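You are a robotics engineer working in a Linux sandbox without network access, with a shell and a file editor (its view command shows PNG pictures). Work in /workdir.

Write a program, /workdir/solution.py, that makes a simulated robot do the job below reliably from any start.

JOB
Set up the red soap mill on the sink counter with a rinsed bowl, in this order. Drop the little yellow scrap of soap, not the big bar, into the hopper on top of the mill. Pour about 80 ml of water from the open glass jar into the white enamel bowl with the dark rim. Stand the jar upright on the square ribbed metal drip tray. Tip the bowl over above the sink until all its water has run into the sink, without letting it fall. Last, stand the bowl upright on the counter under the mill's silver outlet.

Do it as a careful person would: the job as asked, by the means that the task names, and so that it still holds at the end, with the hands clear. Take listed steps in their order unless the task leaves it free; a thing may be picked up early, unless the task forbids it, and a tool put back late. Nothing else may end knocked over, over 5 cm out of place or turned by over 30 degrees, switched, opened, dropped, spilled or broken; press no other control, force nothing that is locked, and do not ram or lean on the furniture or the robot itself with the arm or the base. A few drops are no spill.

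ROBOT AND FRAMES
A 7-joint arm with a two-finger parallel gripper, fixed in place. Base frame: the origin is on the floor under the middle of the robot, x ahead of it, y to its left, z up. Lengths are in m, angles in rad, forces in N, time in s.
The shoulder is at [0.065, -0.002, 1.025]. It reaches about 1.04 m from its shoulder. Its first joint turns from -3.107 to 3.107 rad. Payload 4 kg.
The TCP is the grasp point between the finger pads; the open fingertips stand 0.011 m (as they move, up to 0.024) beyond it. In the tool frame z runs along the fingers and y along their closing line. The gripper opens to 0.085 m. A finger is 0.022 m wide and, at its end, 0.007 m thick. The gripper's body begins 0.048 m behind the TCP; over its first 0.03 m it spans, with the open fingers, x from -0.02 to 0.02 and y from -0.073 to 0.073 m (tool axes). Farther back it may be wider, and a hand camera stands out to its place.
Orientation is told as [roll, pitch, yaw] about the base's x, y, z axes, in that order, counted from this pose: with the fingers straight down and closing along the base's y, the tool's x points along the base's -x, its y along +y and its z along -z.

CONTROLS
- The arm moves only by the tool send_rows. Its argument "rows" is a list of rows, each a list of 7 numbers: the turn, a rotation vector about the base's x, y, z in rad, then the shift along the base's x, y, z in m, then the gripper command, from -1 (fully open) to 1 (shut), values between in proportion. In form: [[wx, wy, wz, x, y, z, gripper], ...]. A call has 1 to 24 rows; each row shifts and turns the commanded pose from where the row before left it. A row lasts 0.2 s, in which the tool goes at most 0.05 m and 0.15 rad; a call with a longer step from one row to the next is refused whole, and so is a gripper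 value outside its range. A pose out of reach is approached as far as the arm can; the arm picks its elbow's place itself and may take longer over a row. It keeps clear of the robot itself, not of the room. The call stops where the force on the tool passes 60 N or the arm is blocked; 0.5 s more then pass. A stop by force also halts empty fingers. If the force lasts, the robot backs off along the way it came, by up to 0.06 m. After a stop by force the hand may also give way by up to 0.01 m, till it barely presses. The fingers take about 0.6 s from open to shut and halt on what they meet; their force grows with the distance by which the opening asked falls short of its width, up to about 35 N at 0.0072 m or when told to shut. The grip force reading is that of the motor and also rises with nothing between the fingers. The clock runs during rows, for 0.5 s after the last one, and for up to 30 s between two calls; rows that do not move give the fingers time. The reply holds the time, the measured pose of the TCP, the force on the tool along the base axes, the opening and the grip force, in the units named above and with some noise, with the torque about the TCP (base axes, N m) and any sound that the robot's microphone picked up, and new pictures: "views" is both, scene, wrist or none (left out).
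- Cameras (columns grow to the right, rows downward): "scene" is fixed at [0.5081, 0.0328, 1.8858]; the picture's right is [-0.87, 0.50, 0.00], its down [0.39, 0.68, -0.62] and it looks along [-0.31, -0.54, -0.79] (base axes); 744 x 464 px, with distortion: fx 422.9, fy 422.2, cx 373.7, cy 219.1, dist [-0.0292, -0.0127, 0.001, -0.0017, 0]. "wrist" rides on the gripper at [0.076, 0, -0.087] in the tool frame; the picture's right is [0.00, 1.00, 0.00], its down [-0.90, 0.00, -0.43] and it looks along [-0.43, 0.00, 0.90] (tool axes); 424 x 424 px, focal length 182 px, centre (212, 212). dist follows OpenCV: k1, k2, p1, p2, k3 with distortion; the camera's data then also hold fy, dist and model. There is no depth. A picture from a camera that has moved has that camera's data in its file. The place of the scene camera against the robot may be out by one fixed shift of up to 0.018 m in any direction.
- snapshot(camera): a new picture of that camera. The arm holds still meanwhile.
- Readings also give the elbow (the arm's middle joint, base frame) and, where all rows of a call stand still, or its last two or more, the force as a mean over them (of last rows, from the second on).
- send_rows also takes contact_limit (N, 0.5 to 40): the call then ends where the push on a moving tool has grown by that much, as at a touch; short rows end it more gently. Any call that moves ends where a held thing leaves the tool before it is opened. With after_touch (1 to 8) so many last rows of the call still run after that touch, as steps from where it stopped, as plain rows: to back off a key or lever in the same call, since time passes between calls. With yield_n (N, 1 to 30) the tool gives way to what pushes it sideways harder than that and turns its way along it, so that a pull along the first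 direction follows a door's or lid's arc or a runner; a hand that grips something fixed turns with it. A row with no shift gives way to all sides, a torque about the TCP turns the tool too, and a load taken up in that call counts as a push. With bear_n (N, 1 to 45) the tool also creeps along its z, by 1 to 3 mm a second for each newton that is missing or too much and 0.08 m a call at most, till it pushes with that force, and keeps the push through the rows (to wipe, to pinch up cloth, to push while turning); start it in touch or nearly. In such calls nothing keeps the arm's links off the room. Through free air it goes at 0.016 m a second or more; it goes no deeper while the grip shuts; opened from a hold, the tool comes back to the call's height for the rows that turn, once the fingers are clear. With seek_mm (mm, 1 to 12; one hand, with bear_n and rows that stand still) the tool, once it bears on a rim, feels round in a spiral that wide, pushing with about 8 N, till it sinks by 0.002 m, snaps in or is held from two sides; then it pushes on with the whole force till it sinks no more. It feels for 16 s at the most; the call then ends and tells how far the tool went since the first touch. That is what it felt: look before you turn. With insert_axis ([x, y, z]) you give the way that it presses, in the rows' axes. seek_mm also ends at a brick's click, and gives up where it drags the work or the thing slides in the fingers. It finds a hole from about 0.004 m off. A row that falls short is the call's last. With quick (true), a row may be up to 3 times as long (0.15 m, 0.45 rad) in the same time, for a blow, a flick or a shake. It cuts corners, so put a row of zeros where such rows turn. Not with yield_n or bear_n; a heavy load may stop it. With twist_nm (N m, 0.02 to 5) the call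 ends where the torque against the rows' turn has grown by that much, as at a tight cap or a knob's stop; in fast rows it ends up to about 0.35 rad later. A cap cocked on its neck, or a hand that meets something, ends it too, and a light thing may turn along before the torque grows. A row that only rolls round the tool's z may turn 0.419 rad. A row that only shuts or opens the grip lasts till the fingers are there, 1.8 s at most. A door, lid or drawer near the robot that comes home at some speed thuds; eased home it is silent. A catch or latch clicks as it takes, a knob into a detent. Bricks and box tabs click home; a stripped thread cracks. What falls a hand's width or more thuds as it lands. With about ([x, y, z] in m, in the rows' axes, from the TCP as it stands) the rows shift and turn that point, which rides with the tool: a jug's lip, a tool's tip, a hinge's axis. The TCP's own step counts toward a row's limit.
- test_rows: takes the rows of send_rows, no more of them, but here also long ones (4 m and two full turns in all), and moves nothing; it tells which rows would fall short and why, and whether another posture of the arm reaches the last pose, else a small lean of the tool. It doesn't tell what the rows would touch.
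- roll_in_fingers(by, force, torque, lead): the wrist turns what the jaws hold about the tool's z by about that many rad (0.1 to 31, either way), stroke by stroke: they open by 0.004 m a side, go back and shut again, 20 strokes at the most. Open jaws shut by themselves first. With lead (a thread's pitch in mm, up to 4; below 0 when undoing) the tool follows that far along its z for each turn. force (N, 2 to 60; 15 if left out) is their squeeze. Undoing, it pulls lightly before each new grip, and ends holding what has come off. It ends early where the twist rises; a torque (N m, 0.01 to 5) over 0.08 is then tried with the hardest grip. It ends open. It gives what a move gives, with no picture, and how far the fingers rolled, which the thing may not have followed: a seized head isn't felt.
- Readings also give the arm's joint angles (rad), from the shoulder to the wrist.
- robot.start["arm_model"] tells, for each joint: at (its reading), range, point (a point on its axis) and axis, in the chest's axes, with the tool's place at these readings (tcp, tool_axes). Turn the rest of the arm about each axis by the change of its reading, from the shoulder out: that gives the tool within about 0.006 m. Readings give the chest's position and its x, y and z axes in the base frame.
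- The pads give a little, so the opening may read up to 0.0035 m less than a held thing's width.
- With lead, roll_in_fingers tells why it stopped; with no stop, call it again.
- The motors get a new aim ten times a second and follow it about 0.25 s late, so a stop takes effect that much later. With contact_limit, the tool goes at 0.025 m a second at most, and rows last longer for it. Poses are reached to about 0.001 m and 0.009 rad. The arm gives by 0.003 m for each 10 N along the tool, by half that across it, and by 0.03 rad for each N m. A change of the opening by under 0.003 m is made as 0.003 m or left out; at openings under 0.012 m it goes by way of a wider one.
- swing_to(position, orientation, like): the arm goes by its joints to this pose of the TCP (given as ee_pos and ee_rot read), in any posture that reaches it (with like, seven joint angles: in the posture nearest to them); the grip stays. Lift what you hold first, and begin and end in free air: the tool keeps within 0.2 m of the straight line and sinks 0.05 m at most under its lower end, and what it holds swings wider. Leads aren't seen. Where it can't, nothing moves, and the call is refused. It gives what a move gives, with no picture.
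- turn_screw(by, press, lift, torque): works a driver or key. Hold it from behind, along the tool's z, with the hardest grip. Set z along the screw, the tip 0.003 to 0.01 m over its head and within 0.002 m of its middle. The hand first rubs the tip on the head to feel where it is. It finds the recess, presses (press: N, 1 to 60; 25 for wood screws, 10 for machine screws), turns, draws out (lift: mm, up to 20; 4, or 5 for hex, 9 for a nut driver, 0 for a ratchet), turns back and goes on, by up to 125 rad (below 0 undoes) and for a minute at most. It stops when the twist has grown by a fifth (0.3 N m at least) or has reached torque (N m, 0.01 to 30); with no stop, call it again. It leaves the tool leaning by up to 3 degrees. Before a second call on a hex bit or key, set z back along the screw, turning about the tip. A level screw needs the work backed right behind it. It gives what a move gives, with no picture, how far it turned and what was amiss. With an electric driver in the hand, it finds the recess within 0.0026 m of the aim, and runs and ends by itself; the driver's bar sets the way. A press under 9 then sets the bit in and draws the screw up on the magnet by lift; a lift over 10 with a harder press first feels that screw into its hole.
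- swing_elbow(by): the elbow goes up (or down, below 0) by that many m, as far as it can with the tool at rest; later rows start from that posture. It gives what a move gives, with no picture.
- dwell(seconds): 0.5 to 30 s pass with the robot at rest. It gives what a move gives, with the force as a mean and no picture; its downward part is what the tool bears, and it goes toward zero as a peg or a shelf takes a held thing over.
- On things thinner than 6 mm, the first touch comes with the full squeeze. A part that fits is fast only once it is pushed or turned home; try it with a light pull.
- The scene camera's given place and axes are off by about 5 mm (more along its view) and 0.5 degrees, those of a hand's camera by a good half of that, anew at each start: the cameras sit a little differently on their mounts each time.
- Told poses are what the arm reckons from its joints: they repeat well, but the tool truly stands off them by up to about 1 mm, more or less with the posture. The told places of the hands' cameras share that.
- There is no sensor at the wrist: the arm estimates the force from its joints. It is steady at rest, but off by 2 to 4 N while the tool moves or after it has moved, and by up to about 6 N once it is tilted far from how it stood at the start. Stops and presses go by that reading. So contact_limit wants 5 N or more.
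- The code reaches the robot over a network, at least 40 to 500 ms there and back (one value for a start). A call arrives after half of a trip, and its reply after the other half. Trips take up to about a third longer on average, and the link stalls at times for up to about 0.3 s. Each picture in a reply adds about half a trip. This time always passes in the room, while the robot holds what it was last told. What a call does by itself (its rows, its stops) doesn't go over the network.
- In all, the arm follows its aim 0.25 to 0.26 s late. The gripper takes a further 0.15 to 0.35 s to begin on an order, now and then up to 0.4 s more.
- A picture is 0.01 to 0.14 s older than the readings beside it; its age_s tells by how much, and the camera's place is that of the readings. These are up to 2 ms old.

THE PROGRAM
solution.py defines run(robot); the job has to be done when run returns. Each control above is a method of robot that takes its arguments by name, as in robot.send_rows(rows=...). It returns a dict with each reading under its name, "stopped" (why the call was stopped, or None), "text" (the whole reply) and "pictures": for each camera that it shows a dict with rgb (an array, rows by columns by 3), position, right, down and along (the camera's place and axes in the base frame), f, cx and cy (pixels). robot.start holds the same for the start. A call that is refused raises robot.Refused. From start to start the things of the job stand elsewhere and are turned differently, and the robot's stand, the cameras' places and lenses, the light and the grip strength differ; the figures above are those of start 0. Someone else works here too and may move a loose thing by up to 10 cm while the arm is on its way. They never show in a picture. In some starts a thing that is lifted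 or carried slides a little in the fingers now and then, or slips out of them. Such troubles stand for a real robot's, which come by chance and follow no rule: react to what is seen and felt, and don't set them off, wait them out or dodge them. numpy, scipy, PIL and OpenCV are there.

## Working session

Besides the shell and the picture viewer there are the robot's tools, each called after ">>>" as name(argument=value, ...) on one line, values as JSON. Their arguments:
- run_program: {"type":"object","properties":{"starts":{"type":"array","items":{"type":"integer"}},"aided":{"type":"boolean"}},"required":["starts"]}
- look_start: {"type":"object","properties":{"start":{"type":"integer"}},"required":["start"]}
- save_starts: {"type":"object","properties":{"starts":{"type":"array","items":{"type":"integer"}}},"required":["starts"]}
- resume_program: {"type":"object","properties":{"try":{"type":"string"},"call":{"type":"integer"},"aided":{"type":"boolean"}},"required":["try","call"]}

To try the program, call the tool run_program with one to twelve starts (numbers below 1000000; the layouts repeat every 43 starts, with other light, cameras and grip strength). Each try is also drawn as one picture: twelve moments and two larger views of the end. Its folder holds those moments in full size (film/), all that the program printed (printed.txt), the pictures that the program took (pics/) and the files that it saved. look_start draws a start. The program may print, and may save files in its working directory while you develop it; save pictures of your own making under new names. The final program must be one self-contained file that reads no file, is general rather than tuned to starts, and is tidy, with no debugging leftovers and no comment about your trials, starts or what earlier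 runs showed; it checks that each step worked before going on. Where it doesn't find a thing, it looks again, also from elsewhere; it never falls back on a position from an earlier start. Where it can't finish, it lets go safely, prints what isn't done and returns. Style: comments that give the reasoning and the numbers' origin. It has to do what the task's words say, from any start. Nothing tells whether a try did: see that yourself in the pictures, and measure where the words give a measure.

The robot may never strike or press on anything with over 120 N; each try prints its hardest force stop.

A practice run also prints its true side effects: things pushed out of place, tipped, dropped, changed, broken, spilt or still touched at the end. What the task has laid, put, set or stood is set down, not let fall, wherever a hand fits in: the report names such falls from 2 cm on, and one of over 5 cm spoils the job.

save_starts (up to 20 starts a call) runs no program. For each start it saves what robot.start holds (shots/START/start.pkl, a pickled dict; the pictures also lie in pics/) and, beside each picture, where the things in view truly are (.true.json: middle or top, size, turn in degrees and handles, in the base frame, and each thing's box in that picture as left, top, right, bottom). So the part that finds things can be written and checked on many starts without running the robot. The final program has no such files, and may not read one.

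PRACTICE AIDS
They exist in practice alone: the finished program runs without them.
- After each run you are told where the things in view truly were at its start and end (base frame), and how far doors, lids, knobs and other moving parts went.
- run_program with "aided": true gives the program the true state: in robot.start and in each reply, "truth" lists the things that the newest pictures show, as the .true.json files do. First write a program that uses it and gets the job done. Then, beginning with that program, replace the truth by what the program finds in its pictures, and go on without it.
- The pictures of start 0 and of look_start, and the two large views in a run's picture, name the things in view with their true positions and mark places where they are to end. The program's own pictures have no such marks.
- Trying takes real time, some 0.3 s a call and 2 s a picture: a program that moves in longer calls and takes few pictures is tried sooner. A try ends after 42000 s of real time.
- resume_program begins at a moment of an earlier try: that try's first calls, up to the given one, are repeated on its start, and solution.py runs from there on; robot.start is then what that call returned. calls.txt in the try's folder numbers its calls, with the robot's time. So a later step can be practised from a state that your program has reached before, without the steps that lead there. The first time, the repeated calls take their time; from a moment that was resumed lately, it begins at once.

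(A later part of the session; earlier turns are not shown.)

View /workdir/v/a.png

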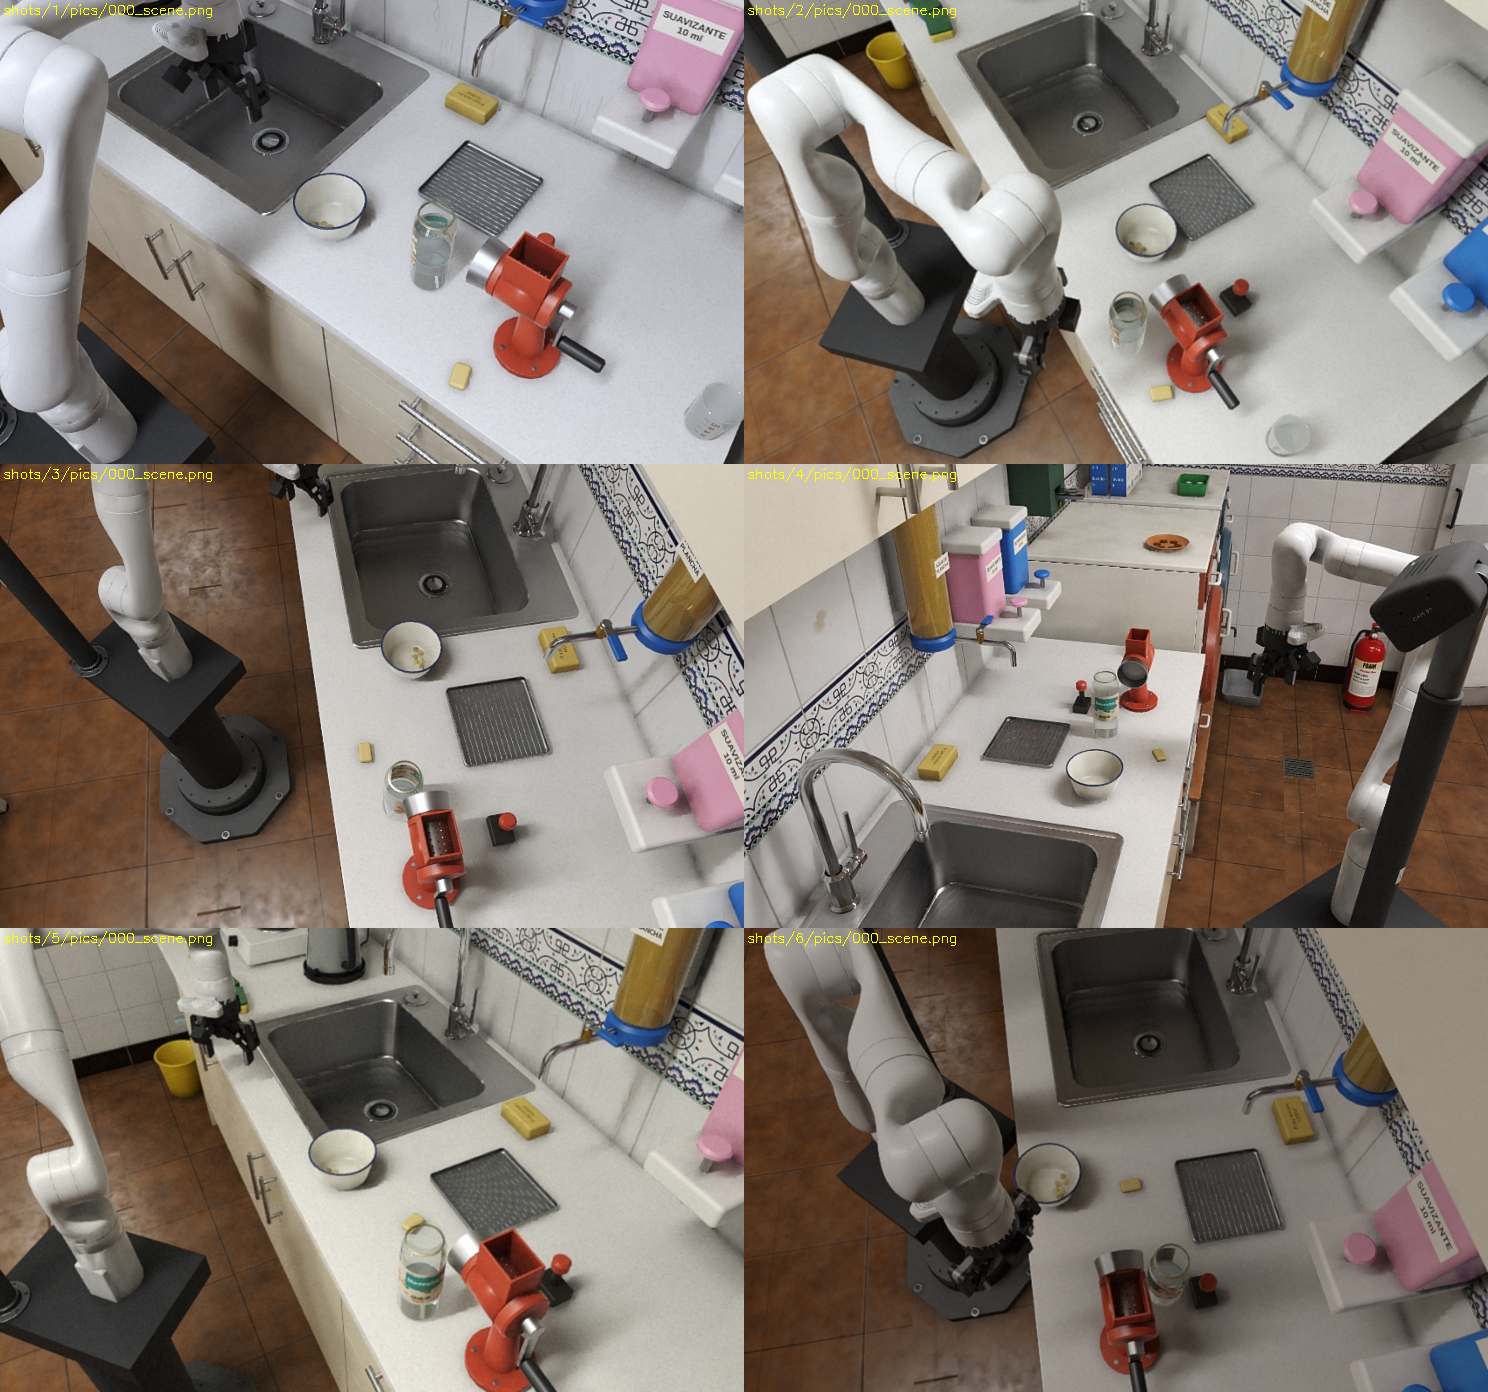

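View /workdir/v/b.png

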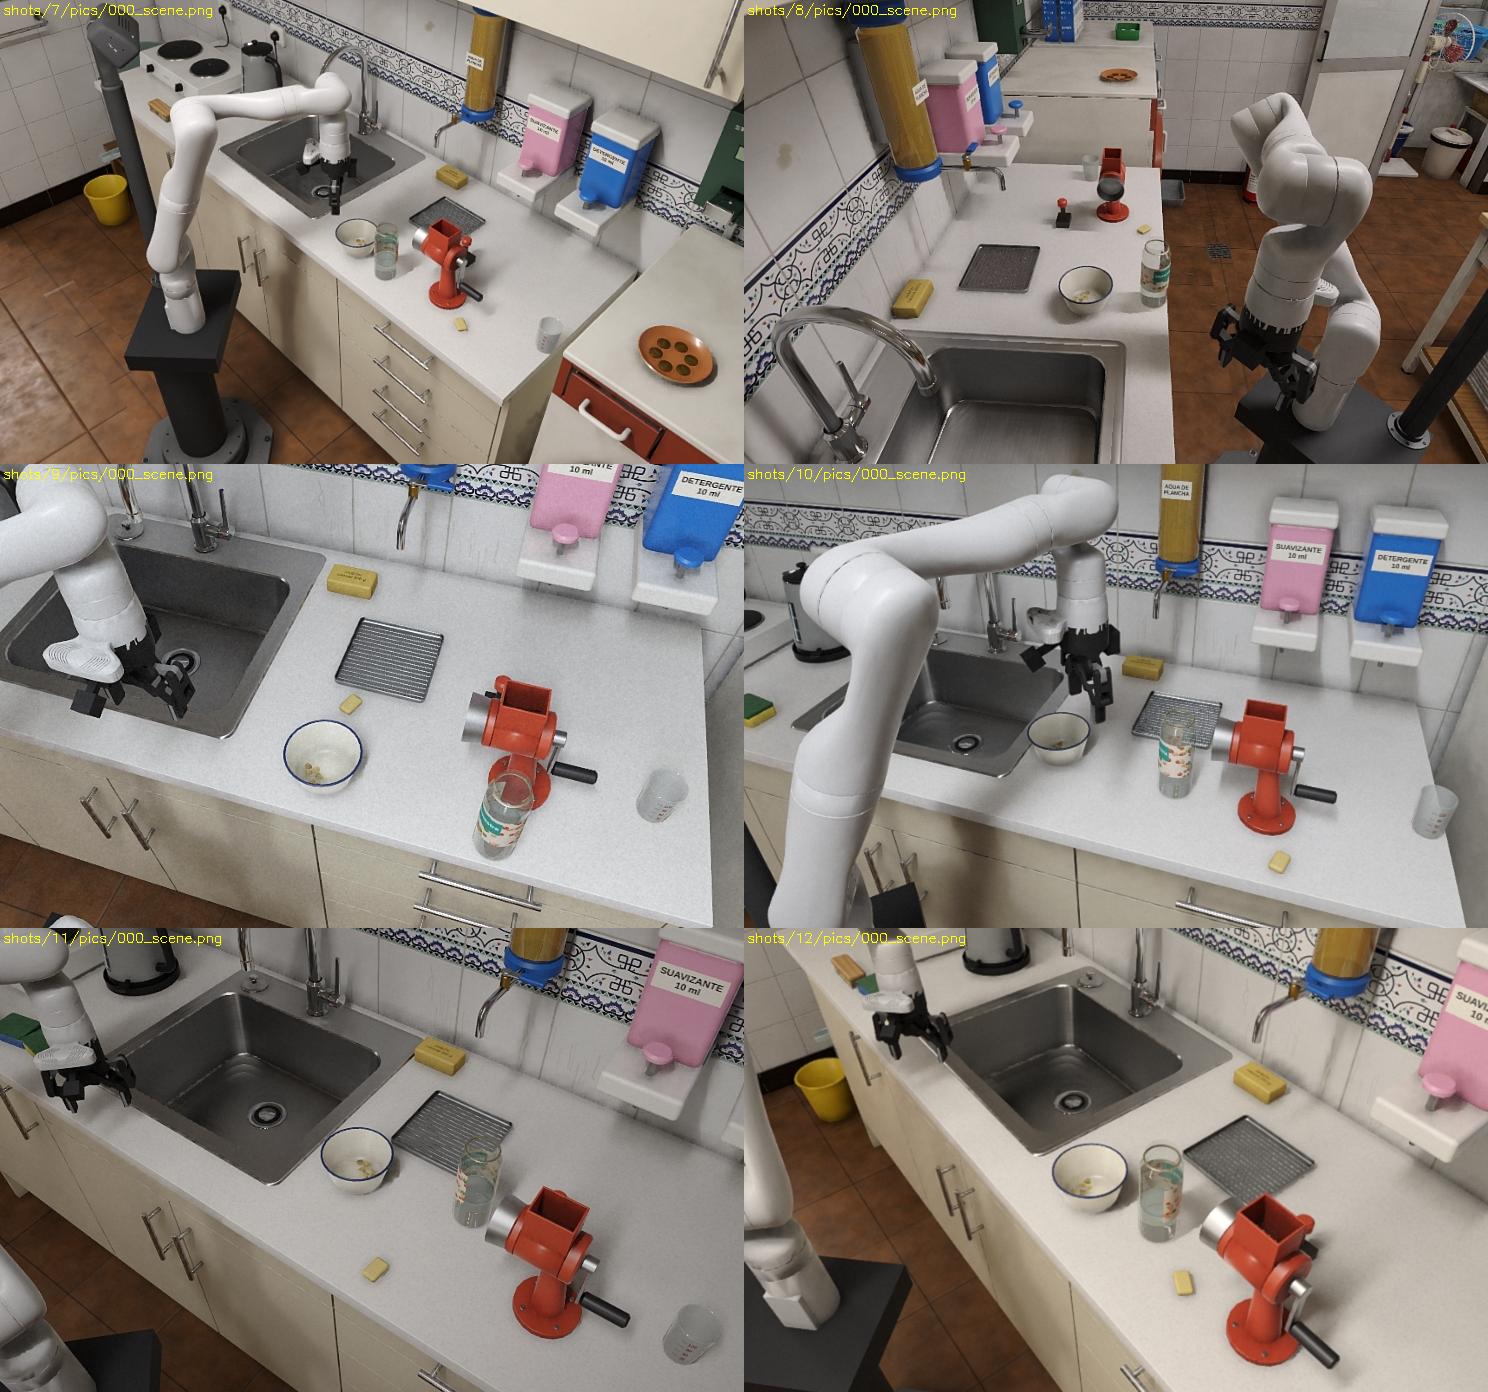

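```bash
cd /workdir; cat > lay.py <<'E'
import json,pickle,glob,numpy as np
def truth(s):
    out={}
    for c in ('wrist','scene'):
        for x in json.load(open(f'shots/{s}/pics/000_{c}.true.json'))['things']:
            out[x['name']]=x
    return out
def P(x): return np.array(x.get('centre',x.get('top')))
def frame(t):
    h=t['soap mill hopper']; a=np.radians(h['yaw'])
    # X: away from the outlet (to the right when facing the wall); Y: to the wall
    X=np.array([np.cos(a),np.sin(a),0]); Y=np.array([-np.sin(a),np.cos(a),0])
    o=P(h).copy(); o[2]=0
    return o,np.array([X,Y,[0,0,1]]).T,h['yaw']
if __name__=='__main__':
    oth={}
    for s in range(0,45):
        t=truth(s); o,R,yaw=frame(t); d=pickle.load(open(f'shots/{s}/start.pkl','rb'))
        L=lambda p:np.round(R.T@(np.array(p)-o),3)
        f=lambda n:'%6.3f %6.3f'%tuple(L(P(t[n]))[:2])
        print('%2d yaw %4d rob %6.3f %6.3f'%(s,yaw,*L([0,0,0])[:2]),'| soap',f('soap end'),'%4d'%((t['soap end']['yaw']-yaw)%180),'| jar',f('glass jar'),'| bowl',f('enamel bowl'),'| tray',f('drip tray'),int((t['drip tray']['yaw']-yaw)%360),'| ee',L(d['ee_pos']),'q',np.round(d['joint angles'],1).tolist())
        for n,x in t.items():
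            if n not in('soap end','glass jar','enamel bowl','drip tray'):
                oth.setdefault(n,[]).append((L(P(x)),x.get('size'),[L(h).tolist() for h in x.get('handles',[])], L(x['pivot']).tolist() if 'pivot' in x else None))
    for n,v in oth.items():
        a=np.array([x[0] for x in v]); print(n,len(v),a.min(0),a.max(0),v[0][1:])
E
python3 lay.py
```

```text
 0 yaw -135 rob -0.450 -0.480 | soap -0.120 -0.075  163 | jar -0.204 -0.123 | bowl -0.380  0.057 | tray -0.240  0.272 270 | ee [-0.683 -0.187  1.13 ] q [1.2, 0.5, 2.0, 1.6, -0.4, 1.7, -2.4]
 1 yaw  -90 rob -0.450 -0.530 | soap -0.023 -0.101  107 | jar -0.160  0.016 | bowl -0.358  0.004 | tray -0.195  0.230 270 | ee [-0.507 -0.036  1.129] q [-0.4, 0.4, -0.8, 1.2, 0.3, 1.6, 2.8]
 2 yaw  -45 rob -0.500 -0.480 | soap  0.041 -0.078   67 | jar -0.074 -0.077 | bowl -0.228  0.063 | tray -0.266  0.231 270 | ee [-0.079 -0.214  1.128] q [0.0, 0.3, 0.4, 1.2, -0.1, 1.6, -2.8]
 3 yaw -135 rob -0.550 -0.530 | soap -0.218 -0.074  177 | jar -0.109 -0.027 | bowl -0.405  0.052 | tray -0.240  0.192 270 | ee [-0.819 -0.11   0.983] q [0.2, 0.4, 0.6, 1.6, -0.2, 1.2, -2.7]
 4 yaw  -45 rob -0.450 -0.580 | soap -0.191 -0.088   29 | jar -0.120  0.056 | bowl -0.327  0.033 | tray -0.202  0.230 270 | ee [-0.176 -0.325  1.129] q [1.8, -0.5, 1.2, 1.6, 0.4, 1.7, 2.6]
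 5 yaw -135 rob -0.450 -0.530 | soap -0.240  0.011  114 | jar -0.101 -0.057 | bowl -0.404 -0.045 | tray -0.240  0.173 270 | ee [-0.77  -0.147  0.984] q [0.7, 0.7, 1.5, 1.6, -0.7, 1.4, -2.3]
 6 yaw  -45 rob -0.500 -0.431 | soap -0.252  0.054   92 | jar -0.050  0.076 | bowl -0.279 -0.095 | tray -0.202  0.229 270 | ee [-0.081 -0.159  1.13 ] q [0.0, 0.3, 0.4, 1.2, -0.1, 1.6, -2.8]
 7 yaw  -45 rob -0.550 -0.530 | soap  0.121 -0.054  150 | jar -0.142 -0.062 | bowl -0.271 -0.047 | tray -0.173  0.230 270 | ee [-0.266 -0.123  1.13 ] q [-0.2, 0.4, -0.6, 1.2, 0.2, 1.6, 2.8]
 8 yaw -135 rob -0.450 -0.530 | soap -0.054 -0.095  138 | jar -0.325 -0.117 | bowl -0.344  0.038 | tray -0.240  0.267 270 | ee [-0.686 -0.241  1.129] q [-1.2, 0.6, -1.9, 1.6, 0.6, 1.8, 2.5]
 9 yaw  -90 rob -0.450 -0.530 | soap -0.278  0.071   68 | jar  0.008 -0.112 | bowl -0.277 -0.069 | tray -0.240  0.196 270 | ee [-0.485 -0.159  1.13 ] q [-1.9, -0.6, -1.1, 1.6, -0.6, 1.8, -2.4]
10 yaw  -45 rob -0.549 -0.480 | soap  0.062 -0.105   72 | jar -0.138  0.015 | bowl -0.380  0.042 | tray -0.180  0.230 270 | ee [-0.275 -0.066  1.129] q [-0.3, 0.4, -0.9, 1.2, 0.3, 1.6, 2.6]
11 yaw -135 rob -0.500 -0.530 | soap -0.213 -0.093   85 | jar -0.146  0.088 | bowl -0.350  0.049 | tray -0.264  0.231 270 | ee [-0.795 -0.127  0.984] q [0.6, 0.7, 1.4, 1.6, -0.7, 1.4, -2.3]
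12 yaw -135 rob -0.500 -0.530 | soap -0.095 -0.033  148 | jar -0.197  0.006 | bowl -0.322 -0.033 | tray -0.214  0.231 270 | ee [-0.778 -0.116  0.983] q [0.3, 0.4, 0.7, 1.6, -0.3, 1.2, -2.6]
13 yaw -135 rob -0.450 -0.480 | soap -0.170 -0.003   50 | jar -0.329  0.059 | bowl -0.309 -0.087 | tray -0.211  0.230 270 | ee [-0.681 -0.186  1.13 ] q [-0.1, -0.0, 0.0, 1.6, 0.0, 1.5, -3.0]
14 yaw  -90 rob -0.550 -0.530 | soap  0.131 -0.061   11 | jar -0.193  0.058 | bowl -0.273 -0.086 | tray -0.180  0.230 270 | ee [-0.526 -0.158  1.129] q [-0.0, -0.0, 0.1, 1.6, 0.0, 1.5, -3.1]
15 yaw  -90 rob -0.500 -0.530 | soap -0.233  0.016  145 | jar -0.136 -0.097 | bowl -0.348  0.082 | tray -0.185  0.230 270 | ee [-0.529 -0.158  1.129] q [-1.9, -0.5, -1.2, 1.6, -0.5, 1.8, -2.5]
16 yaw  -90 rob -0.500 -0.480 | soap -0.165 -0.074   26 | jar -0.020 -0.100 | bowl -0.293 -0.011 | tray -0.240  0.191 270 | ee [-0.495 -0.106  1.129] q [-1.1, 0.6, -1.9, 1.6, 0.5, 1.7, 2.4]
17 yaw  -45 rob -0.600 -0.430 | soap  0.037 -0.098   84 | jar -0.111  0.002 | bowl -0.363  0.091 | tray -0.240  0.260 270 | ee [-0.291 -0.04   1.129] q [-0.4, 0.4, -0.8, 1.2, 0.3, 1.6, 2.8]Traceback (most recent call last):
  File "/workdir/lay.py", line 18, in <module>
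    t=truth(s); o,R,yaw=frame(t); d=pickle.load(open(f'shots/{s}/start.pkl','rb'))
                        ~~~~~^^^
  File "/workdir/lay.py", line 10, in frame
    h=t['soap mill hopper']; a=np.radians(h['yaw'])
      ~^^^^^^^^^^^^^^^^^^^^
KeyError: 'soap mill hopper'
```

```bash
cd /workdir; python3 - <<'E'
from lay import *
for s in range(60):
    t=truth(s)
    m=[n for n in ('soap end','soap mill hopper','glass jar','enamel bowl','drip tray','sink bowl') if n not in t]
    if m: print(s,m, list(t))
E
python3 - <<'E'
import re
s=open('/workdir/lay.py').read()
s=s.replace("""    h=t['soap mill hopper']; a=np.radians(h['yaw'])""","""    if 'soap mill hopper' not in t:
        k=t['sink bowl']; a=np.radians(k['yaw'])
        X=np.array([np.cos(a),np.sin(a),0]); Y=np.array([-np.sin(a),np.cos(a),0])
        t['soap mill hopper']=dict(top=list(P(k)*[1,1,0]+0.72*X-0.166*Y+[0,0,1.086]),yaw=k['yaw'])
    h=t['soap mill hopper']; a=np.radians(h['yaw'])""")
s=s.replace("f=lambda n:'%6.3f %6.3f'%tuple(L(P(t[n]))[:2])","f=lambda n:'%6.3f %6.3f'%tuple(L(P(t[n]))[:2]) if n in t else '   ---   ---'")
s=s.replace("range(0,45)","range(17,45)")
open('/workdir/lay.py','w').write(s)
E
python3 lay.py
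```

```text
18 ['soap mill hopper'] ['soap end', 'glass jar', 'enamel bowl', 'drip tray', 'sink bowl', 'mill catch spot', 'soap mill crank']
28 ['soap end'] ['soap mill hopper', 'glass jar', 'enamel bowl', 'drip tray', 'sink bowl', 'mill catch spot']
40 ['soap mill hopper'] ['soap end', 'glass jar', 'enamel bowl', 'drip tray', 'sink bowl', 'mill catch spot', 'soap mill crank']
57 ['soap mill hopper'] ['soap end', 'glass jar', 'enamel bowl', 'drip tray', 'sink bowl', 'mill catch spot']
17 yaw  -45 rob -0.600 -0.430 | soap  0.037 -0.098   84 | jar -0.111  0.002 | bowl -0.363  0.091 | tray -0.240  0.260 270 | ee [-0.291 -0.04   1.129] q [-0.4, 0.4, -0.8, 1.2, 0.3, 1.6, 2.8]
18 yaw  -45 rob -0.500 -0.580 | soap  0.022 -0.121    2 | jar -0.064 -0.103 | bowl -0.365  0.088 | tray -0.187  0.230 270 | ee [-0.204 -0.352  1.13 ] q [-0.1, -0.0, 0.0, 1.6, 0.0, 1.6, -3.0]
19 yaw  -90 rob -0.500 -0.530 | soap -0.079 -0.125   14 | jar -0.260 -0.047 | bowl -0.394 -0.010 | tray -0.240  0.175 270 | ee [-0.528 -0.158  1.129] q [-1.0, 0.6, -2.0, 1.6, 0.6, 1.8, 2.2]
20 yaw  -45 rob -0.550 -0.530 | soap  0.105 -0.136  157 | jar -0.250  0.066 | bowl -0.253 -0.092 | tray -0.190  0.230 270 | ee [-0.12  -0.277  1.129] q [0.0, 0.3, 0.5, 1.2, -0.1, 1.6, -2.7]
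21 yaw -135 rob -0.500 -0.530 | soap -0.249 -0.045  100 | jar -0.180  0.035 | bowl -0.361  0.072 | tray -0.240  0.265 270 | ee [-0.726 -0.232  1.129] q [-0.2, 0.0, 0.0, 1.6, 0.0, 1.6, -3.0]
22 yaw  -45 rob -0.450 -0.480 | soap -0.303 -0.127   28 | jar  0.059  0.122 | bowl -0.335  0.004 | tray -0.187  0.230 270 | ee [-0.163 -0.242  1.129] q [-0.1, -0.0, 0.0, 1.6, 0.0, 1.6, -3.0]
23 yaw  -45 rob -0.250 -0.480 | soap -0.250  0.091   22 | jar  0.070  0.080 | bowl -0.267 -0.090 | tray -0.175  0.230 270 | ee [ 0.034 -0.072  1.129] q [-0.3, 0.4, -0.9, 1.2, 0.3, 1.6, 2.7]
24 yaw  -90 rob -0.450 -0.530 | soap -0.232 -0.088  146 | jar -0.167  0.087 | bowl -0.388 -0.090 | tray -0.273  0.230 270 | ee [-0.534 -0.04   1.129] q [-0.3, 0.4, -0.8, 1.2, 0.3, 1.6, 2.7]
25 yaw -135 rob -0.550 -0.530 | soap -0.127 -0.086   85 | jar -0.227  0.067 | bowl -0.381 -0.018 | tray -0.270  0.229 270 | ee [-0.818 -0.11   0.984] q [0.2, 0.4, 0.7, 1.6, -0.3, 1.2, -2.6]
26 yaw -135 rob -0.400 -0.530 | soap -0.100 -0.129   96 | jar -0.013 -0.117 | bowl -0.130  0.031 | tray -0.200  0.230 270 | ee [-0.691 -0.125  0.983] q [0.2, 0.4, 0.6, 1.6, -0.2, 1.2, -2.7]
27 yaw  -45 rob -0.500 -0.530 | soap -0.175  0.046   56 | jar -0.385  0.187 | bowl -0.342 -0.061 | tray -0.240  0.264 270 | ee [-0.22  -0.283  1.129] q [-1.2, 0.5, -1.9, 1.6, 0.5, 1.7, 2.5]Traceback (most recent call last):
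  File "/workdir/lay.py", line 25, in <module>
    print('%2d yaw %4d rob %6.3f %6.3f'%(s,yaw,*L([0,0,0])[:2]),'| soap',f('soap end'),'%4d'%((t['soap end']['yaw']-yaw)%180),'| jar',f('glass jar'),'| bowl',f('enamel bowl'),'| tray',f('drip tray'),int((t['drip tray']['yaw']-yaw)%360),'| ee',L(d['ee_pos']),'q',np.round(d['joint angles'],1).tolist())
                                                                                               ~^^^^^^^^^^^^
KeyError: 'soap end'
```

```bash
cd /workdir; sed -i "s/'%4d'%((t\['soap end'\]\['yaw'\]-yaw)%180)/'%4d'%((t.get('soap end',{'yaw':0})['yaw']-yaw)%180)/; s/range(17,45)/range(28,60)/" lay.py; python3 lay.py | cut -c1-260
```

```text
28 yaw -135 rob -0.450 -0.580 | soap    ---   ---  135 | jar -0.186  0.046 | bowl -0.342  0.047 | tray -0.240  0.267 270 | ee [-0.77  -0.197  0.984] q [0.7, 0.7, 1.5, 1.6, -0.7, 1.4, -2.3]
29 yaw  -45 rob -0.400 -0.530 | soap -0.198 -0.124   70 | jar  0.024 -0.112 | bowl -0.252  0.022 | tray -0.185  0.230 270 | ee [-0.123 -0.28   1.13 ] q [1.9, -0.6, 1.1, 1.6, 0.6, 1.8, 2.4]
30 yaw -135 rob -0.450 -0.480 | soap -0.112  0.152  118 | jar -0.100 -0.103 | bowl -0.351  0.003 | tray -0.268  0.230 270 | ee [-0.676 -0.183  1.129] q [-0.2, 0.0, 0.0, 1.6, -0.0, 1.6, -3.0]
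31 yaw -135 rob -0.500 -0.480 | soap -0.117  0.028  173 | jar -0.251  0.006 | bowl -0.400 -0.036 | tray -0.240  0.186 270 | ee [-0.784 -0.069  0.983] q [0.3, 0.4, 0.7, 1.6, -0.3, 1.2, -2.6]
32 yaw  -45 rob -0.450 -0.480 | soap -0.098  0.090   74 | jar -0.148  0.008 | bowl -0.320 -0.054 | tray -0.172  0.230 270 | ee [-0.161 -0.244  1.129] q [1.9, -0.7, 1.1, 1.6, 0.6, 1.8, 2.4]
33 yaw  -90 rob -0.700 -0.430 | soap -0.079  0.050   89 | jar -0.029 -0.112 | bowl -0.325 -0.077 | tray -0.240  0.205 270 | ee [-0.776  0.061  1.13 ] q [-0.3, 0.4, -0.7, 1.2, 0.2, 1.6, 2.8]
34 yaw -135 rob -0.500 -0.530 | soap -0.102  0.051  147 | jar -0.231 -0.061 | bowl -0.379 -0.034 | tray -0.240  0.197 270 | ee [-0.79  -0.124  0.983] q [0.3, 0.4, 0.7, 1.6, -0.3, 1.2, -2.7]
35 yaw  -45 rob -0.350 -0.480 | soap -0.164 -0.079  126 | jar -0.156  0.001 | bowl -0.324  0.004 | tray -0.207  0.230 270 | ee [-0.103 -0.201  1.13 ] q [1.3, 0.6, 2.1, 1.6, -0.6, 1.8, -2.4]
36 yaw  -90 rob -0.600 -0.430 | soap  0.040 -0.094   83 | jar -0.174  0.073 | bowl -0.261 -0.100 | tray -0.190  0.230 270 | ee [-0.5    0.059  1.13 ] q [0.0, 0.3, 0.4, 1.2, -0.1, 1.6, -2.8]
37 yaw  -90 rob -0.550 -0.530 | soap -0.245 -0.133  126 | jar -0.041  0.223 | bowl -0.282  0.027 | tray -0.185  0.230 270 | ee [-0.548 -0.156  1.129] q [-1.9, -0.5, -1.3, 1.6, -0.4, 1.7, -2.5]
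38 yaw -135 rob -0.450 -0.530 | soap -0.091 -0.013   51 | jar -0.218 -0.030 | bowl -0.250  0.095 | tray -0.240  0.272 270 | ee [-0.679 -0.235  1.13 ] q [1.2, 0.5, 2.0, 1.6, -0.4, 1.7, -2.3]
39 yaw  -90 rob -0.350 -0.580 | soap -0.317 -0.129   76 | jar -0.214  0.063 | bowl -0.129 -0.068 | tray -0.240  0.273 270 | ee [-0.26  -0.089  1.129] q [0.0, 0.3, 0.3, 1.2, -0.1, 1.6, -2.8]
40 yaw  -45 rob -0.500 -0.531 | soap -0.201 -0.131   36 | jar -0.196 -0.011 | bowl -0.345 -0.045 | tray -0.194  0.230 270 | ee [-0.206 -0.299  1.129] q [-2.2, -0.6, -1.1, 1.6, -0.6, 1.8, -2.1]
41 yaw -135 rob -0.500 -0.581 | soap -0.099  0.133  174 | jar -0.175  0.059 | bowl -0.302  0.091 | tray -0.240  0.262 270 | ee [-0.724 -0.282  1.129] q [1.8, -0.6, 1.1, 1.6, 0.6, 1.8, 2.5]
42 yaw  -90 rob -0.350 -0.480 | soap -0.079  0.088  160 | jar -0.312  0.143 | bowl -0.380 -0.063 | tray -0.170  0.230 270 | ee [-0.297 -0.11   1.129] q [-0.2, 0.0, 0.0, 1.6, 0.0, 1.5, -3.0]
43 yaw -135 rob -0.450 -0.480 | soap -0.120 -0.075  163 | jar -0.204 -0.123 | bowl -0.380  0.057 | tray -0.240  0.272 270 | ee [-0.682 -0.187  1.13 ] q [1.2, 0.5, 2.0, 1.6, -0.4, 1.7, -2.4]
44 yaw  -90 rob -0.450 -0.530 | soap -0.023 -0.101  107 | jar -0.160  0.016 | bowl -0.358  0.004 | tray -0.195  0.230 270 | ee [-0.507 -0.035  1.13 ] q [-0.4, 0.4, -0.8, 1.2, 0.3, 1.6, 2.8]
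45 yaw  -45 rob -0.500 -0.480 | soap  0.041 -0.078   67 | jar -0.074 -0.077 | bowl -0.228  0.063 | tray -0.266  0.231 270 | ee [-0.079 -0.213  1.13 ] q [0.0, 0.3, 0.4, 1.2, -0.1, 1.6, -2.8]
46 yaw -135 rob -0.550 -0.530 | soap -0.218 -0.074  177 | jar -0.109 -0.027 | bowl -0.405  0.052 | tray -0.240  0.192 270 | ee [-0.819 -0.111  0.983] q [0.2, 0.4, 0.7, 1.6, -0.3, 1.2, -2.6]
47 yaw  -45 rob -0.450 -0.580 | soap -0.191 -0.088   29 | jar -0.120  0.056 | bowl -0.327  0.033 | tray -0.202  0.230 270 | ee [-0.177 -0.324  1.129] q [-1.2, 0.6, -1.9, 1.6, 0.5, 1.7, 2.5]
48 yaw -135 rob -0.450 -0.530 | soap -0.240  0.011  114 | jar -0.101 -0.057 | bowl -0.404 -0.045 | tray -0.240  0.173 270 | ee [-0.689 -0.243  1.129] q [1.8, -0.6, 1.2, 1.6, 0.5, 1.8, 2.5]
49 yaw  -45 rob -0.500 -0.431 | soap -0.252  0.054   92 | jar -0.050  0.076 | bowl -0.279 -0.095 | tray -0.202  0.229 270 | ee [-0.081 -0.16   1.129] q [0.0, 0.3, 0.4, 1.2, -0.1, 1.6, -2.8]
50 yaw  -45 rob -0.550 -0.530 | soap  0.121 -0.054  150 | jar -0.142 -0.062 | bowl -0.271 -0.047 | tray -0.173  0.230 270 | ee [-0.266 -0.123  1.129] q [-0.2, 0.4, -0.6, 1.2, 0.2, 1.6, 2.8]
51 yaw -135 rob -0.450 -0.530 | soap -0.054 -0.095  138 | jar -0.325 -0.117 | bowl -0.344  0.038 | tray -0.240  0.267 270 | ee [-0.687 -0.242  1.13 ] q [1.2, 0.5, 2.0, 1.6, -0.5, 1.7, -2.3]
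52 yaw  -90 rob -0.450 -0.530 | soap -0.278  0.071   68 | jar  0.008 -0.112 | bowl -0.277 -0.069 | tray -0.240  0.196 270 | ee [-0.486 -0.159  1.129] q [-1.9, -0.6, -1.1, 1.6, -0.6, 1.8, -2.4]
53 yaw  -45 rob -0.549 -0.480 | soap  0.062 -0.105   72 | jar -0.138  0.015 | bowl -0.380  0.042 | tray -0.180  0.230 270 | ee [-0.123 -0.222  1.129] q [0.0, 0.3, 0.5, 1.2, -0.1, 1.6, -2.7]
54 yaw -135 rob -0.500 -0.530 | soap -0.213 -0.093   85 | jar -0.146  0.088 | bowl -0.350  0.049 | tray -0.264  0.231 270 | ee [-0.795 -0.128  0.983] q [0.6, 0.7, 1.4, 1.6, -0.7, 1.4, -2.3]
55 yaw -135 rob -0.500 -0.530 | soap -0.095 -0.033  148 | jar -0.197  0.006 | bowl -0.322 -0.033 | tray -0.214  0.231 270 | ee [-0.778 -0.116  0.983] q [0.3, 0.4, 0.7, 1.6, -0.3, 1.2, -2.6]
56 yaw -135 rob -0.450 -0.480 | soap -0.170 -0.003   50 | jar -0.329  0.059 | bowl -0.309 -0.087 | tray -0.211  0.230 270 | ee [-0.681 -0.186  1.129] q [-1.2, 0.6, -1.9, 1.6, 0.6, 1.8, 2.5]
57 yaw  -90 rob -0.550 -0.530 | soap  0.131 -0.061   11 | jar -0.193  0.058 | bowl -0.273 -0.086 | tray -0.180  0.230 270 | ee [-0.525 -0.157  1.128] q [-2.2, -0.8, -1.0, 1.6, -0.7, 1.9, -2.0]
58 yaw  -90 rob -0.500 -0.530 | soap -0.233  0.016  145 | jar -0.136 -0.097 | bowl -0.348  0.082 | tray -0.185  0.230 270 | ee [-0.529 -0.158  1.13 ] q [-1.0, 0.6, -2.0, 1.6, 0.6, 1.8, 2.2]
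59 yaw  -90 rob -0.500 -0.480 | soap -0.165 -0.074   26 | jar -0.020 -0.100 | bowl -0.293 -0.011 | tray -0.240  0.191 270 | ee [-0.496  0.019  0.984] q [0.8, 0.7, 1.5, 1.6, -0.7, 1.5, -2.4]
soap mill hopper 32 [0.    0.    1.086] [0.    0.    1.086] ([0.058, 0.044], [], None)
sink bowl 32 [-0.721  0.165  0.752] [-0.719  0.167  0.752] ([0.468, 0.381, 0.316], [], None)
mill catch spot 30 [-0.088 -0.001  0.91 ] [-0.088  0.     0.91 ] ([0.124, 0.124], [], None)
soap mill crank 9 [ 1.700e-02 -1.000e-03  1.045e+00] [0.017 0.    1.045] (None, [[0.105, -0.0, 0.98]], [0.049, -0.0, 1.055])
sponge 6 [-1.201 -0.05   0.926] [-1.099 -0.049  0.926] (None, [], None)
kettle switch 5 [-1.113  0.173  0.948] [-1.112  0.174  0.948] (None, [[-1.109, 0.169, 0.952]], [-1.132, 0.207, 0.948])
tap spout 5 [-0.72   0.322  1.182] [-0.72   0.322  1.182] (None, [[-0.72, 0.209, 1.146]], [-0.72, 0.4, 1.002])
soap mill pusher 8 [-0.03   0.139  0.951] [-0.03   0.14   0.951] ([0.052, 0.038, 0.082], [[-0.03, 0.139, 0.981]], None)
tap lever 2 [-0.66   0.4    0.982] [-0.66   0.4    0.982] (None, [[-0.655, 0.4, 1.048]], [-0.674, 0.4, 0.962])
plug 1 [-0.91   0.394  0.926] [-0.91   0.394  0.926] ([0.068, 0.068, 0.027], [[-0.91, 0.394, 0.935]], None)
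kettle 1 [-1.137  0.27   1.024] [-1.137  0.27   1.024] ([0.219, 0.156, 0.196], [[-1.043, 0.27, 1.039]], None)
iron water filter tap 4 [-0.209  0.3    1.229] [-0.209  0.3    1.229] (None, [[-0.195, 0.3, 1.23]], [-0.24, 0.3, 1.21])
ribbed drip tray 5 [-0.24   0.191  0.916] [-0.17   0.273  0.916] ([0.17, 0.17, 0.012], [], None)
laundry soap bar 2 [-0.37   0.361  0.927] [-0.32   0.4    0.927] ([0.095, 0.055, 0.034], [], None)
dosing cup 1 [0.214 0.05  0.948] [0.214 0.05  0.948] ([0.058, 0.058, 0.075], [], None)
top wash counter drawer 1 [0.008 0.096 0.787] [0.008 0.096 0.787] (None, [[0.008, -0.148, 0.805]], None)
```

```bash
cd /workdir; cat > solution.py <<'E'
import numpy as np, os, sys, pickle
from scipy.spatial.transform import Rotation as Rot
R0=np.diag([-1.,1,-1])
def Rof(r): return Rot.from_euler('xyz',r['ee_rot']).as_matrix()@R0
def run(robot):
    print(os.getcwd(), os.listdir('.'), __file__, os.path.exists('/workdir/lay.py'), sys.version, os.cpu_count())
    print(dir(robot))
    s=robot.start
    print(s.keys()); print(s['truth'])
    r=robot.send_rows(rows=[[0,0,0,0,0,0.03,-1]]*4,views='both')
    print({k:v for k,v in r.items() if k not in('pictures','truth')})
    r=robot.dwell(seconds=2); print(r['text'])
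    r=robot.test_rows(rows=[[0,0,0,0.3,0,0.0,-1],[0,0,0,0.6,0,0.0,-1]]); print(r)
    r=robot.snapshot(camera='wrist'); print({k:v for k,v in r.items() if k not in('pictures','truth')})
    r=robot.swing_to(position=[0.2,-0.45,1.3],orientation=[0,0,-0.9]); print(r['text'])
    r=robot.snapshot(camera='wrist'); r=robot.snapshot(camera='scene')
    r=robot.swing_elbow(by=0.05); print(r['text'])
E
```

```text
(no output)
```

>>> run_program(starts=[0], aided=true)

```text
start 0: the program crashed; ended at 7 s after 5 calls; force stops 0; side effects: none; picture: runs/004_start0/film.png
truly, at the start (base frame, m): soap end middle [0.053, -0.52, 0.916], turned -152.0 degrees; soap mill hopper top [0.021, -0.658, 1.086], turned -135.0 degrees; glass jar middle [0.078, -0.427, 0.996], turned 126.0 degrees; enamel bowl middle [0.33, -0.429, 0.94], turned -37.0 degrees; drip tray top [0.383, -0.68, 0.911], turned 135.0 degrees; sink bowl middle [0.648, -0.266, 0.752], turned -135.0 degrees; mill catch spot top [0.083, -0.595, 0.91], turned 135.0 degrees
truly, at the end (base frame, m): soap end middle [0.053, -0.52, 0.916], turned -152.0 degrees; soap mill hopper top [0.021, -0.658, 1.086], turned -135.0 degrees; glass jar middle [0.078, -0.427, 0.996], turned 126.0 degrees; enamel bowl middle [0.33, -0.429, 0.94], turned -37.0 degrees; drip tray top [0.383, -0.68, 0.911], turned 135.0 degrees; sink bowl middle [0.648, -0.266, 0.752], turned -135.0 degrees; mill catch spot top [0.083, -0.595, 0.91], turned 135.0 degrees
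59], 'elbow': [0.1489, 0.1279, 1.416], "joints allow a turn about the tool's z of": [0.524, -5.934], 'chest position': [-0.0001, 0.0, 1.0248], 'chest axes': [[1.0, 0.0, 0.0], [0.0, 1.0, 0.0], [0.0, 0.0, 1.0]]}
t: 5.0
ee_pos: [0.3715, -0.0434, 1.25]
ee_rot: [0.0, -0.003, 0.004]
force: [1.5, -1.3, -2.9]
mean force: [1.48, -1.33, -2.91]
ft_torque: [0.06, 0.33, 0.01]
width: 0.0852
grasp_force: 0.2
joint angles: [1.051, 0.363, 1.897, 1.178, -0.393, 2.049, -2.459]
elbow: [0.1489, 0.1279, 1.416]
chest position: [-0.0001, 0.0, 1.0248]
chest axes: [[1.0, 0.0, 0.0], [0.0, 1.0, 0.0], [0.0, 0.0, 1.0]]
{'stopped': None, 'text': 'would fall short: row 1, 2 (row 1: joint 6, 7 at its end (1 is at the shoulder); short by 0.152 m and 0.035 rad; no clear posture reaches the last pose from here)', 'would fall short': 'row 1, 2 (row 1: joint 6, 7 at its end (1 is at the shoulder); short by 0.152 m and 0.035 rad; no clear posture reaches the last pose from here)', 'truth': [{'name': 'soap end', 'centre': [0.053, -0.52, 0.916], 'size': [0.04, 0.026, 0.012], 'yaw': -152.0, 'tilt': 0, 'foot_top_z': [0.91, 0.922]}, {'name': 'soap mill hopper', 'top': [0.021, -0.658, 1.086], 'size': [0.058, 0.044], 'yaw': -135.0}, {'name': 'glass jar', 'centre': [0.078, -0.427, 0.996], 'size': [0.064, 0.064, 0.173], 'yaw': 126.0, 'tilt': 0, 'foot_top_z': [0.91, 1.083]}, {'name': 'enamel bowl', 'centre': [0.33, -0.429, 0.94], 'size': [0.12, 0.12, 0.061], 'yaw': -37.0, 'tilt': 0, 'foot_top_z': [0.91, 0.971]}, {'name': 'drip tray', 'top': [0.383, -0.68, 0.911], 'size': [0.15, 0.15], 'yaw': 135.0}, {'name': 'sink bowl', 'centre': [0.648, -0.266, 0.752], 'size': [0.468, 0.381, 0.316], 'yaw': -135.0, 'tilt': 0, 'foot_top_z': [0.594, 0.91]}, {'name': 'mill catch spot', 'top': [0.083, -0.595, 0.91], 'size': [0.124, 0.124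], 'yaw': 135.0}], 'pictures': {}}
{'stopped': None, 'text': 'taken', 'taken': ''}
Traceback (most recent call last):
  File "solution.py", line 15, in run
    r=robot.swing_to(position=[0.2,-0.45,1.3],orientation=[0,0,-0.9]); print(r['text'])
Refused: it found no way there; nothing moved
```

```bash
cd /workdir; ls -R runs/004_start0 | head -40; cut -c1-900 runs/004_start0/printed.txt | head -12; cat runs/004_start0/calls.txt
```

```text
runs/004_start0:
calls.txt
film
film.png
pics
printed.txt
solution.py

runs/004_start0/film:
00_0s.png
01_0s.png
02_0s.png
03_2s.png
04_2s.png
05_2s.png
06_2s.png
07_2s.png
08_2s.png
09_7s.png
10_7s.png
11_7s.png

runs/004_start0/pics:
000_scene.json
000_scene.png
000_wrist.json
000_wrist.png
001_scene.json
001_scene.png
001_wrist.json
001_wrist.png
004_wrist.json
004_wrist.png
/workdir/runs/004_start0 ['.link', 'solution.py', 'printed.txt', 'pics'] solution.py True 3.13.15 (main, Aug  5 2026, 12:25:43) [GCC 15.3.0] 2
['Refused', '__class__', '__copy__', '__deepcopy__', '__delattr__', '__dict__', '__dir__', '__doc__', '__eq__', '__firstlineno__', '__format__', '__ge__', '__getattr__', '__getattribute__', '__getstate__', '__gt__', '__hash__', '__init__', '__init_subclass__', '__le__', '__lt__', '__module__', '__ne__', '__new__', '__reduce__', '__reduce_ex__', '__repr__', '__setattr__', '__sizeof__', '__static_attributes__', '__str__', '__subclasshook__', '__weakref__', '_answer', '_n', 'start']
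dict_keys(['stopped', 'text', 't', 'ee_pos', 'ee_rot', 'force', 'ft_torque', 'width', 'grasp_force', 'joint angles', 'elbow', 'chest position', 'chest axes', 'truth', 'pictures', 'arm_model'])
[{'name': 'soap end', 'centre': [0.053, -0.52, 0.916], 'size': [0.04, 0.026, 0.012], 'yaw': -152.0, 'tilt': 0, 'foot_top_z': [0.91, 0.922]}, {'name': 'soap mill hopper', 'top': [0.021, -0.658, 1.086], 'size': [0.058, 0.044], 'yaw': -135.0}, {'name': 'glass jar', 'centre': [0.078, -0.427, 0.996], 'size': [0.064, 0.064, 0.173], 'yaw': 126.0, 'tilt': 0, 'foot_top_z': [0.91, 1.083]}, {'name': 'enamel bowl', 'centre': [0.33, -0.429, 0.94], 'size': [0.12, 0.12, 0.061], 'yaw': -37.0, 'tilt': 0, 'foot_top_z': [0.91, 0.971]}, {'name': 'drip tray', 'top': [0.383, -0.68, 0.911], 'size': [0.15, 0.15], 'yaw': 135.0}, {'name': 'sink bowl', 'centre': [0.648, -0.266, 0.752], 'size': [0.468, 0.381, 0.316], 'yaw': -135.0, 'tilt': 0, 'foot_top_z': [0.594, 0.91]}, {'name': 'mill catch spot', 'top': [0.083, -0.595, 0.91], 'size': [0.124, 0.124], 'yaw': 135.0}]
{'stopped': None, 'text': "t: 1.6\nee_pos: [0.3715, -0.0433, 1.2504]\nee_rot: [-0.002, -0.003, 0.004]\nforce: [1.7, -1.1, -3.0]\nft_torque: [0.04, 0.35, -0.01]\nwidth: 0.0852\ngrasp_force: 0.1\njoint angles: [1.052, 0.365, 1.899, 1.176, -0.393, 2.049, -2.459]\nelbow: [0.1489, 0.1279, 1.416]\njoints allow a turn about the tool's z of: [0.524, -5.934]\nchest position: [-0.0001, 0.0, 1.0248]\nchest axes: [[1.0, 0.0, 0.0], [0.0, 1.0, 0.0], [0.0, 0.0, 1.0]]", 't': 1.6, 'ee_pos': [0.3715, -0.0433, 1.2504], 'ee_rot': [-0.002, -0.003, 0.004], 'force': [1.7, -1.1, -3.0], 'ft_torque': [0.04, 0.35, -0.01], 'width': 0.0852, 'grasp_force': 0.1, 'joint angles': [1.052, 0.365, 1.899, 1.176, -0.393, 2.049, -2.459], 'elbow': [0.1489, 0.1279, 1.416], "joints allow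 a turn about the tool's z of": [0.524, -5.934], 'chest position': [-0.0001, 0.0, 1.0248], 'chest axes': [[1.0, 0.0, 0.0], [0.0, 1.0, 0.0], [0.0
t: 5.0
ee_pos: [0.3715, -0.0434, 1.25]
ee_rot: [0.0, -0.003, 0.004]
force: [1.5, -1.3, -2.9]
mean force: [1.48, -1.33, -2.91]
ft_torque: [0.06, 0.33, 0.01]
width: 0.0852
1 1.6 s send_rows
2 5.0 s dwell
3 5.4 s test_rows
4 5.9 s snapshot
```

View /workdir/runs/004_start0/film.png

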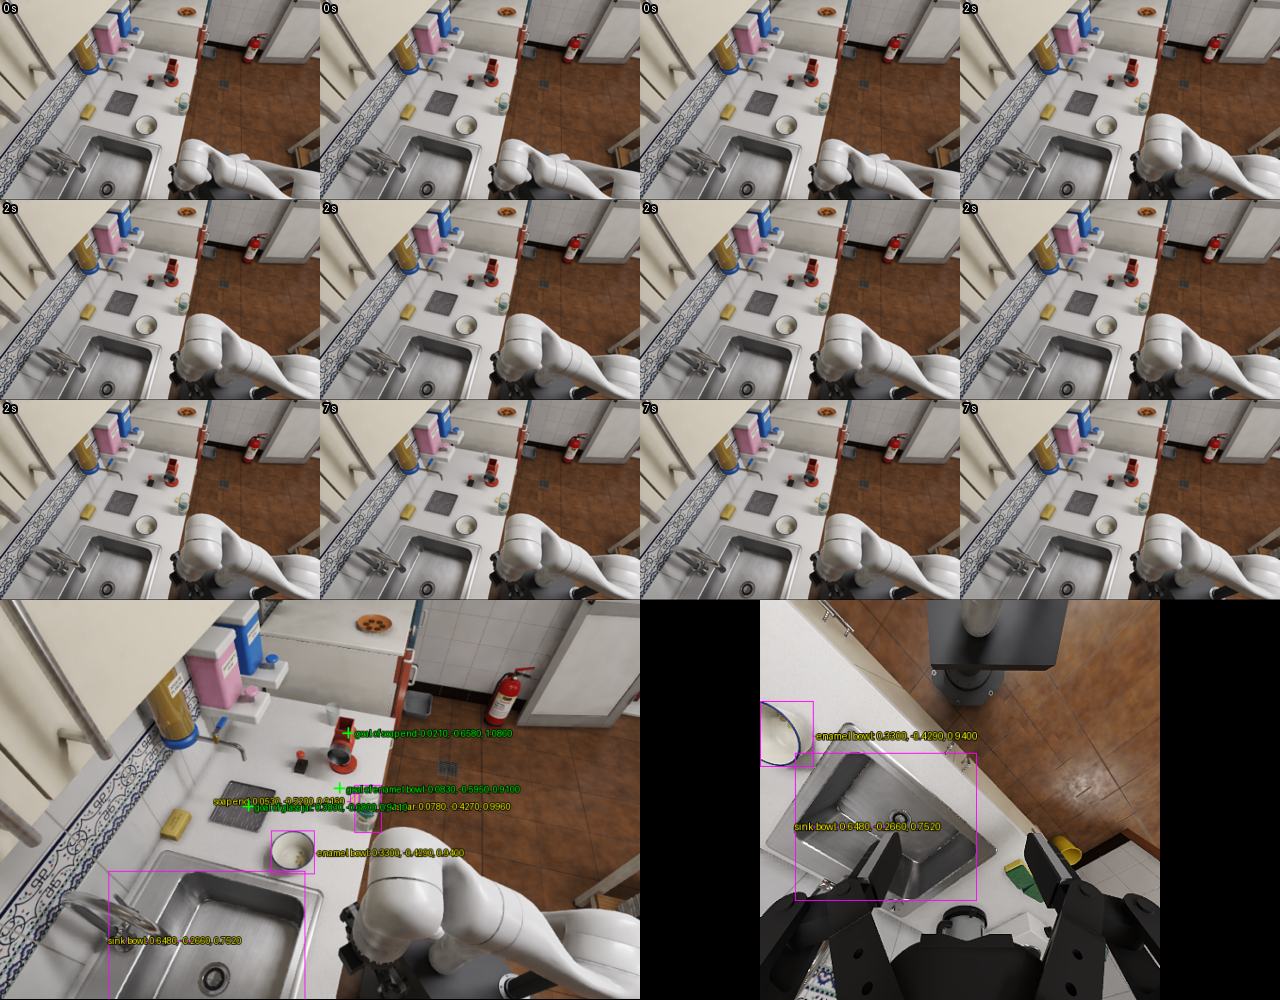

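```bash
cd /workdir; cat > kin0.py <<'E'
import numpy as np,pickle
from scipy.spatial.transform import Rotation as Rot
R0=np.diag([-1.,1,-1])
def fk(m,q):
    R=np.eye(3);t=np.zeros(3); pts=[]
    for i in range(7):
        a=np.array(m['axis'][i]);a/=np.linalg.norm(a);p=np.array(m['point'][i])
        pts.append(R@p+t)
        Ri=Rot.from_rotvec(a*(q[i]-m['at'][i])).as_matrix()
        t=t+R@(p-Ri@p);R=R@Ri
    return R@np.array(m['tcp'])+t,R@np.array(m['tool_axes']).T,pts
D=[pickle.load(open(f'shots/{s}/start.pkl','rb')) for s in range(60)]
for k in (0,1,4):
    m=D[k]['arm_model']; e=[]
    for d in D:
        p,R,_=fk(m,d['arm_model']['at'])
        e.append([np.linalg.norm(p-d['arm_model']['tcp']),Rot.from_matrix(R@np.array(d['arm_model']['tool_axes'])).magnitude()])
    print(k,np.max(e,0),np.mean(e,0))
    p,R,pts=fk(m,np.zeros(7)); print(np.round(p,4),np.round(R,3).tolist(),np.round(pts,4).tolist())
W=[]
for d in D:
    R=Rot.from_euler('xyz',d['ee_rot']).as_matrix()@R0; w=d['pictures']['wrist']
    W.append(np.r_[R.T@(w['position']-np.array(d['ee_pos'])),R.T@w['right'],R.T@w['along']])
print(np.mean(W,0).round(4),np.std(W,0).round(4))
print(set(tuple(d['pictures']['wrist'].keys()) for d in D),set(tuple(d['pictures']['scene'].keys()) for d in D))
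print(set((d['pictures']['scene'].get('model'),d['pictures']['scene']['rgb'].shape) for d in D))
print(np.round([d['pictures']['scene']['dist'] for d in D[:6]],3))
E
python3 kin0.py
```

```text
0 [0.00023509 0.00032629] [0.00013263 0.00019236]
[0.0599 0.0013 1.0446] [[-1.0, 0.0, -0.0], [-0.0, -1.0, -0.0], [-0.0, -0.0, 1.0]] [[0.06, 0.0, -0.1284], [0.06, -0.0054, -0.0], [0.06, -0.0117, 0.2104], [0.0599, -0.0053, 0.4207], [0.0599, 0.001, 0.6292], [0.0599, 0.0012, 0.7351], [0.0599, 0.0014, 0.9025]]
1 [0.00016485 0.00038091] [9.75249256e-05 2.07629902e-04]
[0.0601 0.0014 1.0447] [[-1.0, 0.0, 0.0], [-0.0, -1.0, 0.0], [0.0, 0.0, 1.0]] [[0.06, 0.0, -0.1284], [0.06, -0.0054, 0.0], [0.06, -0.0118, 0.2104], [0.06, -0.0054, 0.4208], [0.0601, 0.001, 0.6292], [0.0601, 0.0012, 0.7352], [0.0601, 0.0014, 0.9027]]
4 [0.00015767 0.00035394] [7.90040995e-05 2.04297354e-04]
[0.06   0.0014 1.0446] [[-1.0, 0.0, -0.0], [-0.0, -1.0, -0.0], [-0.0, -0.0, 1.0]] [[0.06, 0.0, -0.1284], [0.06, -0.0054, 0.0], [0.06, -0.0117, 0.2103], [0.06, -0.0054, 0.4207], [0.06, 0.001, 0.6292], [0.06, 0.0011, 0.7351], [0.06, 0.0014, 0.9026]]
[ 7.630e-02 -1.000e-04 -8.680e-02  0.000e+00  1.000e+00 -1.000e-04
 -4.304e-01  1.000e-04  9.027e-01] [0.0004 0.0005 0.0002 0.0012 0.     0.001  0.001  0.0012 0.0005]
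{('position', 'right', 'down', 'along', 'f', 'cx', 'cy', 'age_s', 'rgb')} {('position', 'right', 'down', 'along', 'f', 'cx', 'cy', 'fy', 'dist', 'model', 'age_s', 'rgb')}
{('radial', (464, 744, 3))}
[[-0.029 -0.013  0.001 -0.002  0.   ]
 [-0.029 -0.013  0.001 -0.002  0.   ]
 [-0.029 -0.013  0.001 -0.002  0.   ]
 [-0.029 -0.013  0.001 -0.002  0.   ]
 [-0.029 -0.013  0.001 -0.002  0.   ]
 [-0.029 -0.013  0.001 -0.002  0.   ]]
```

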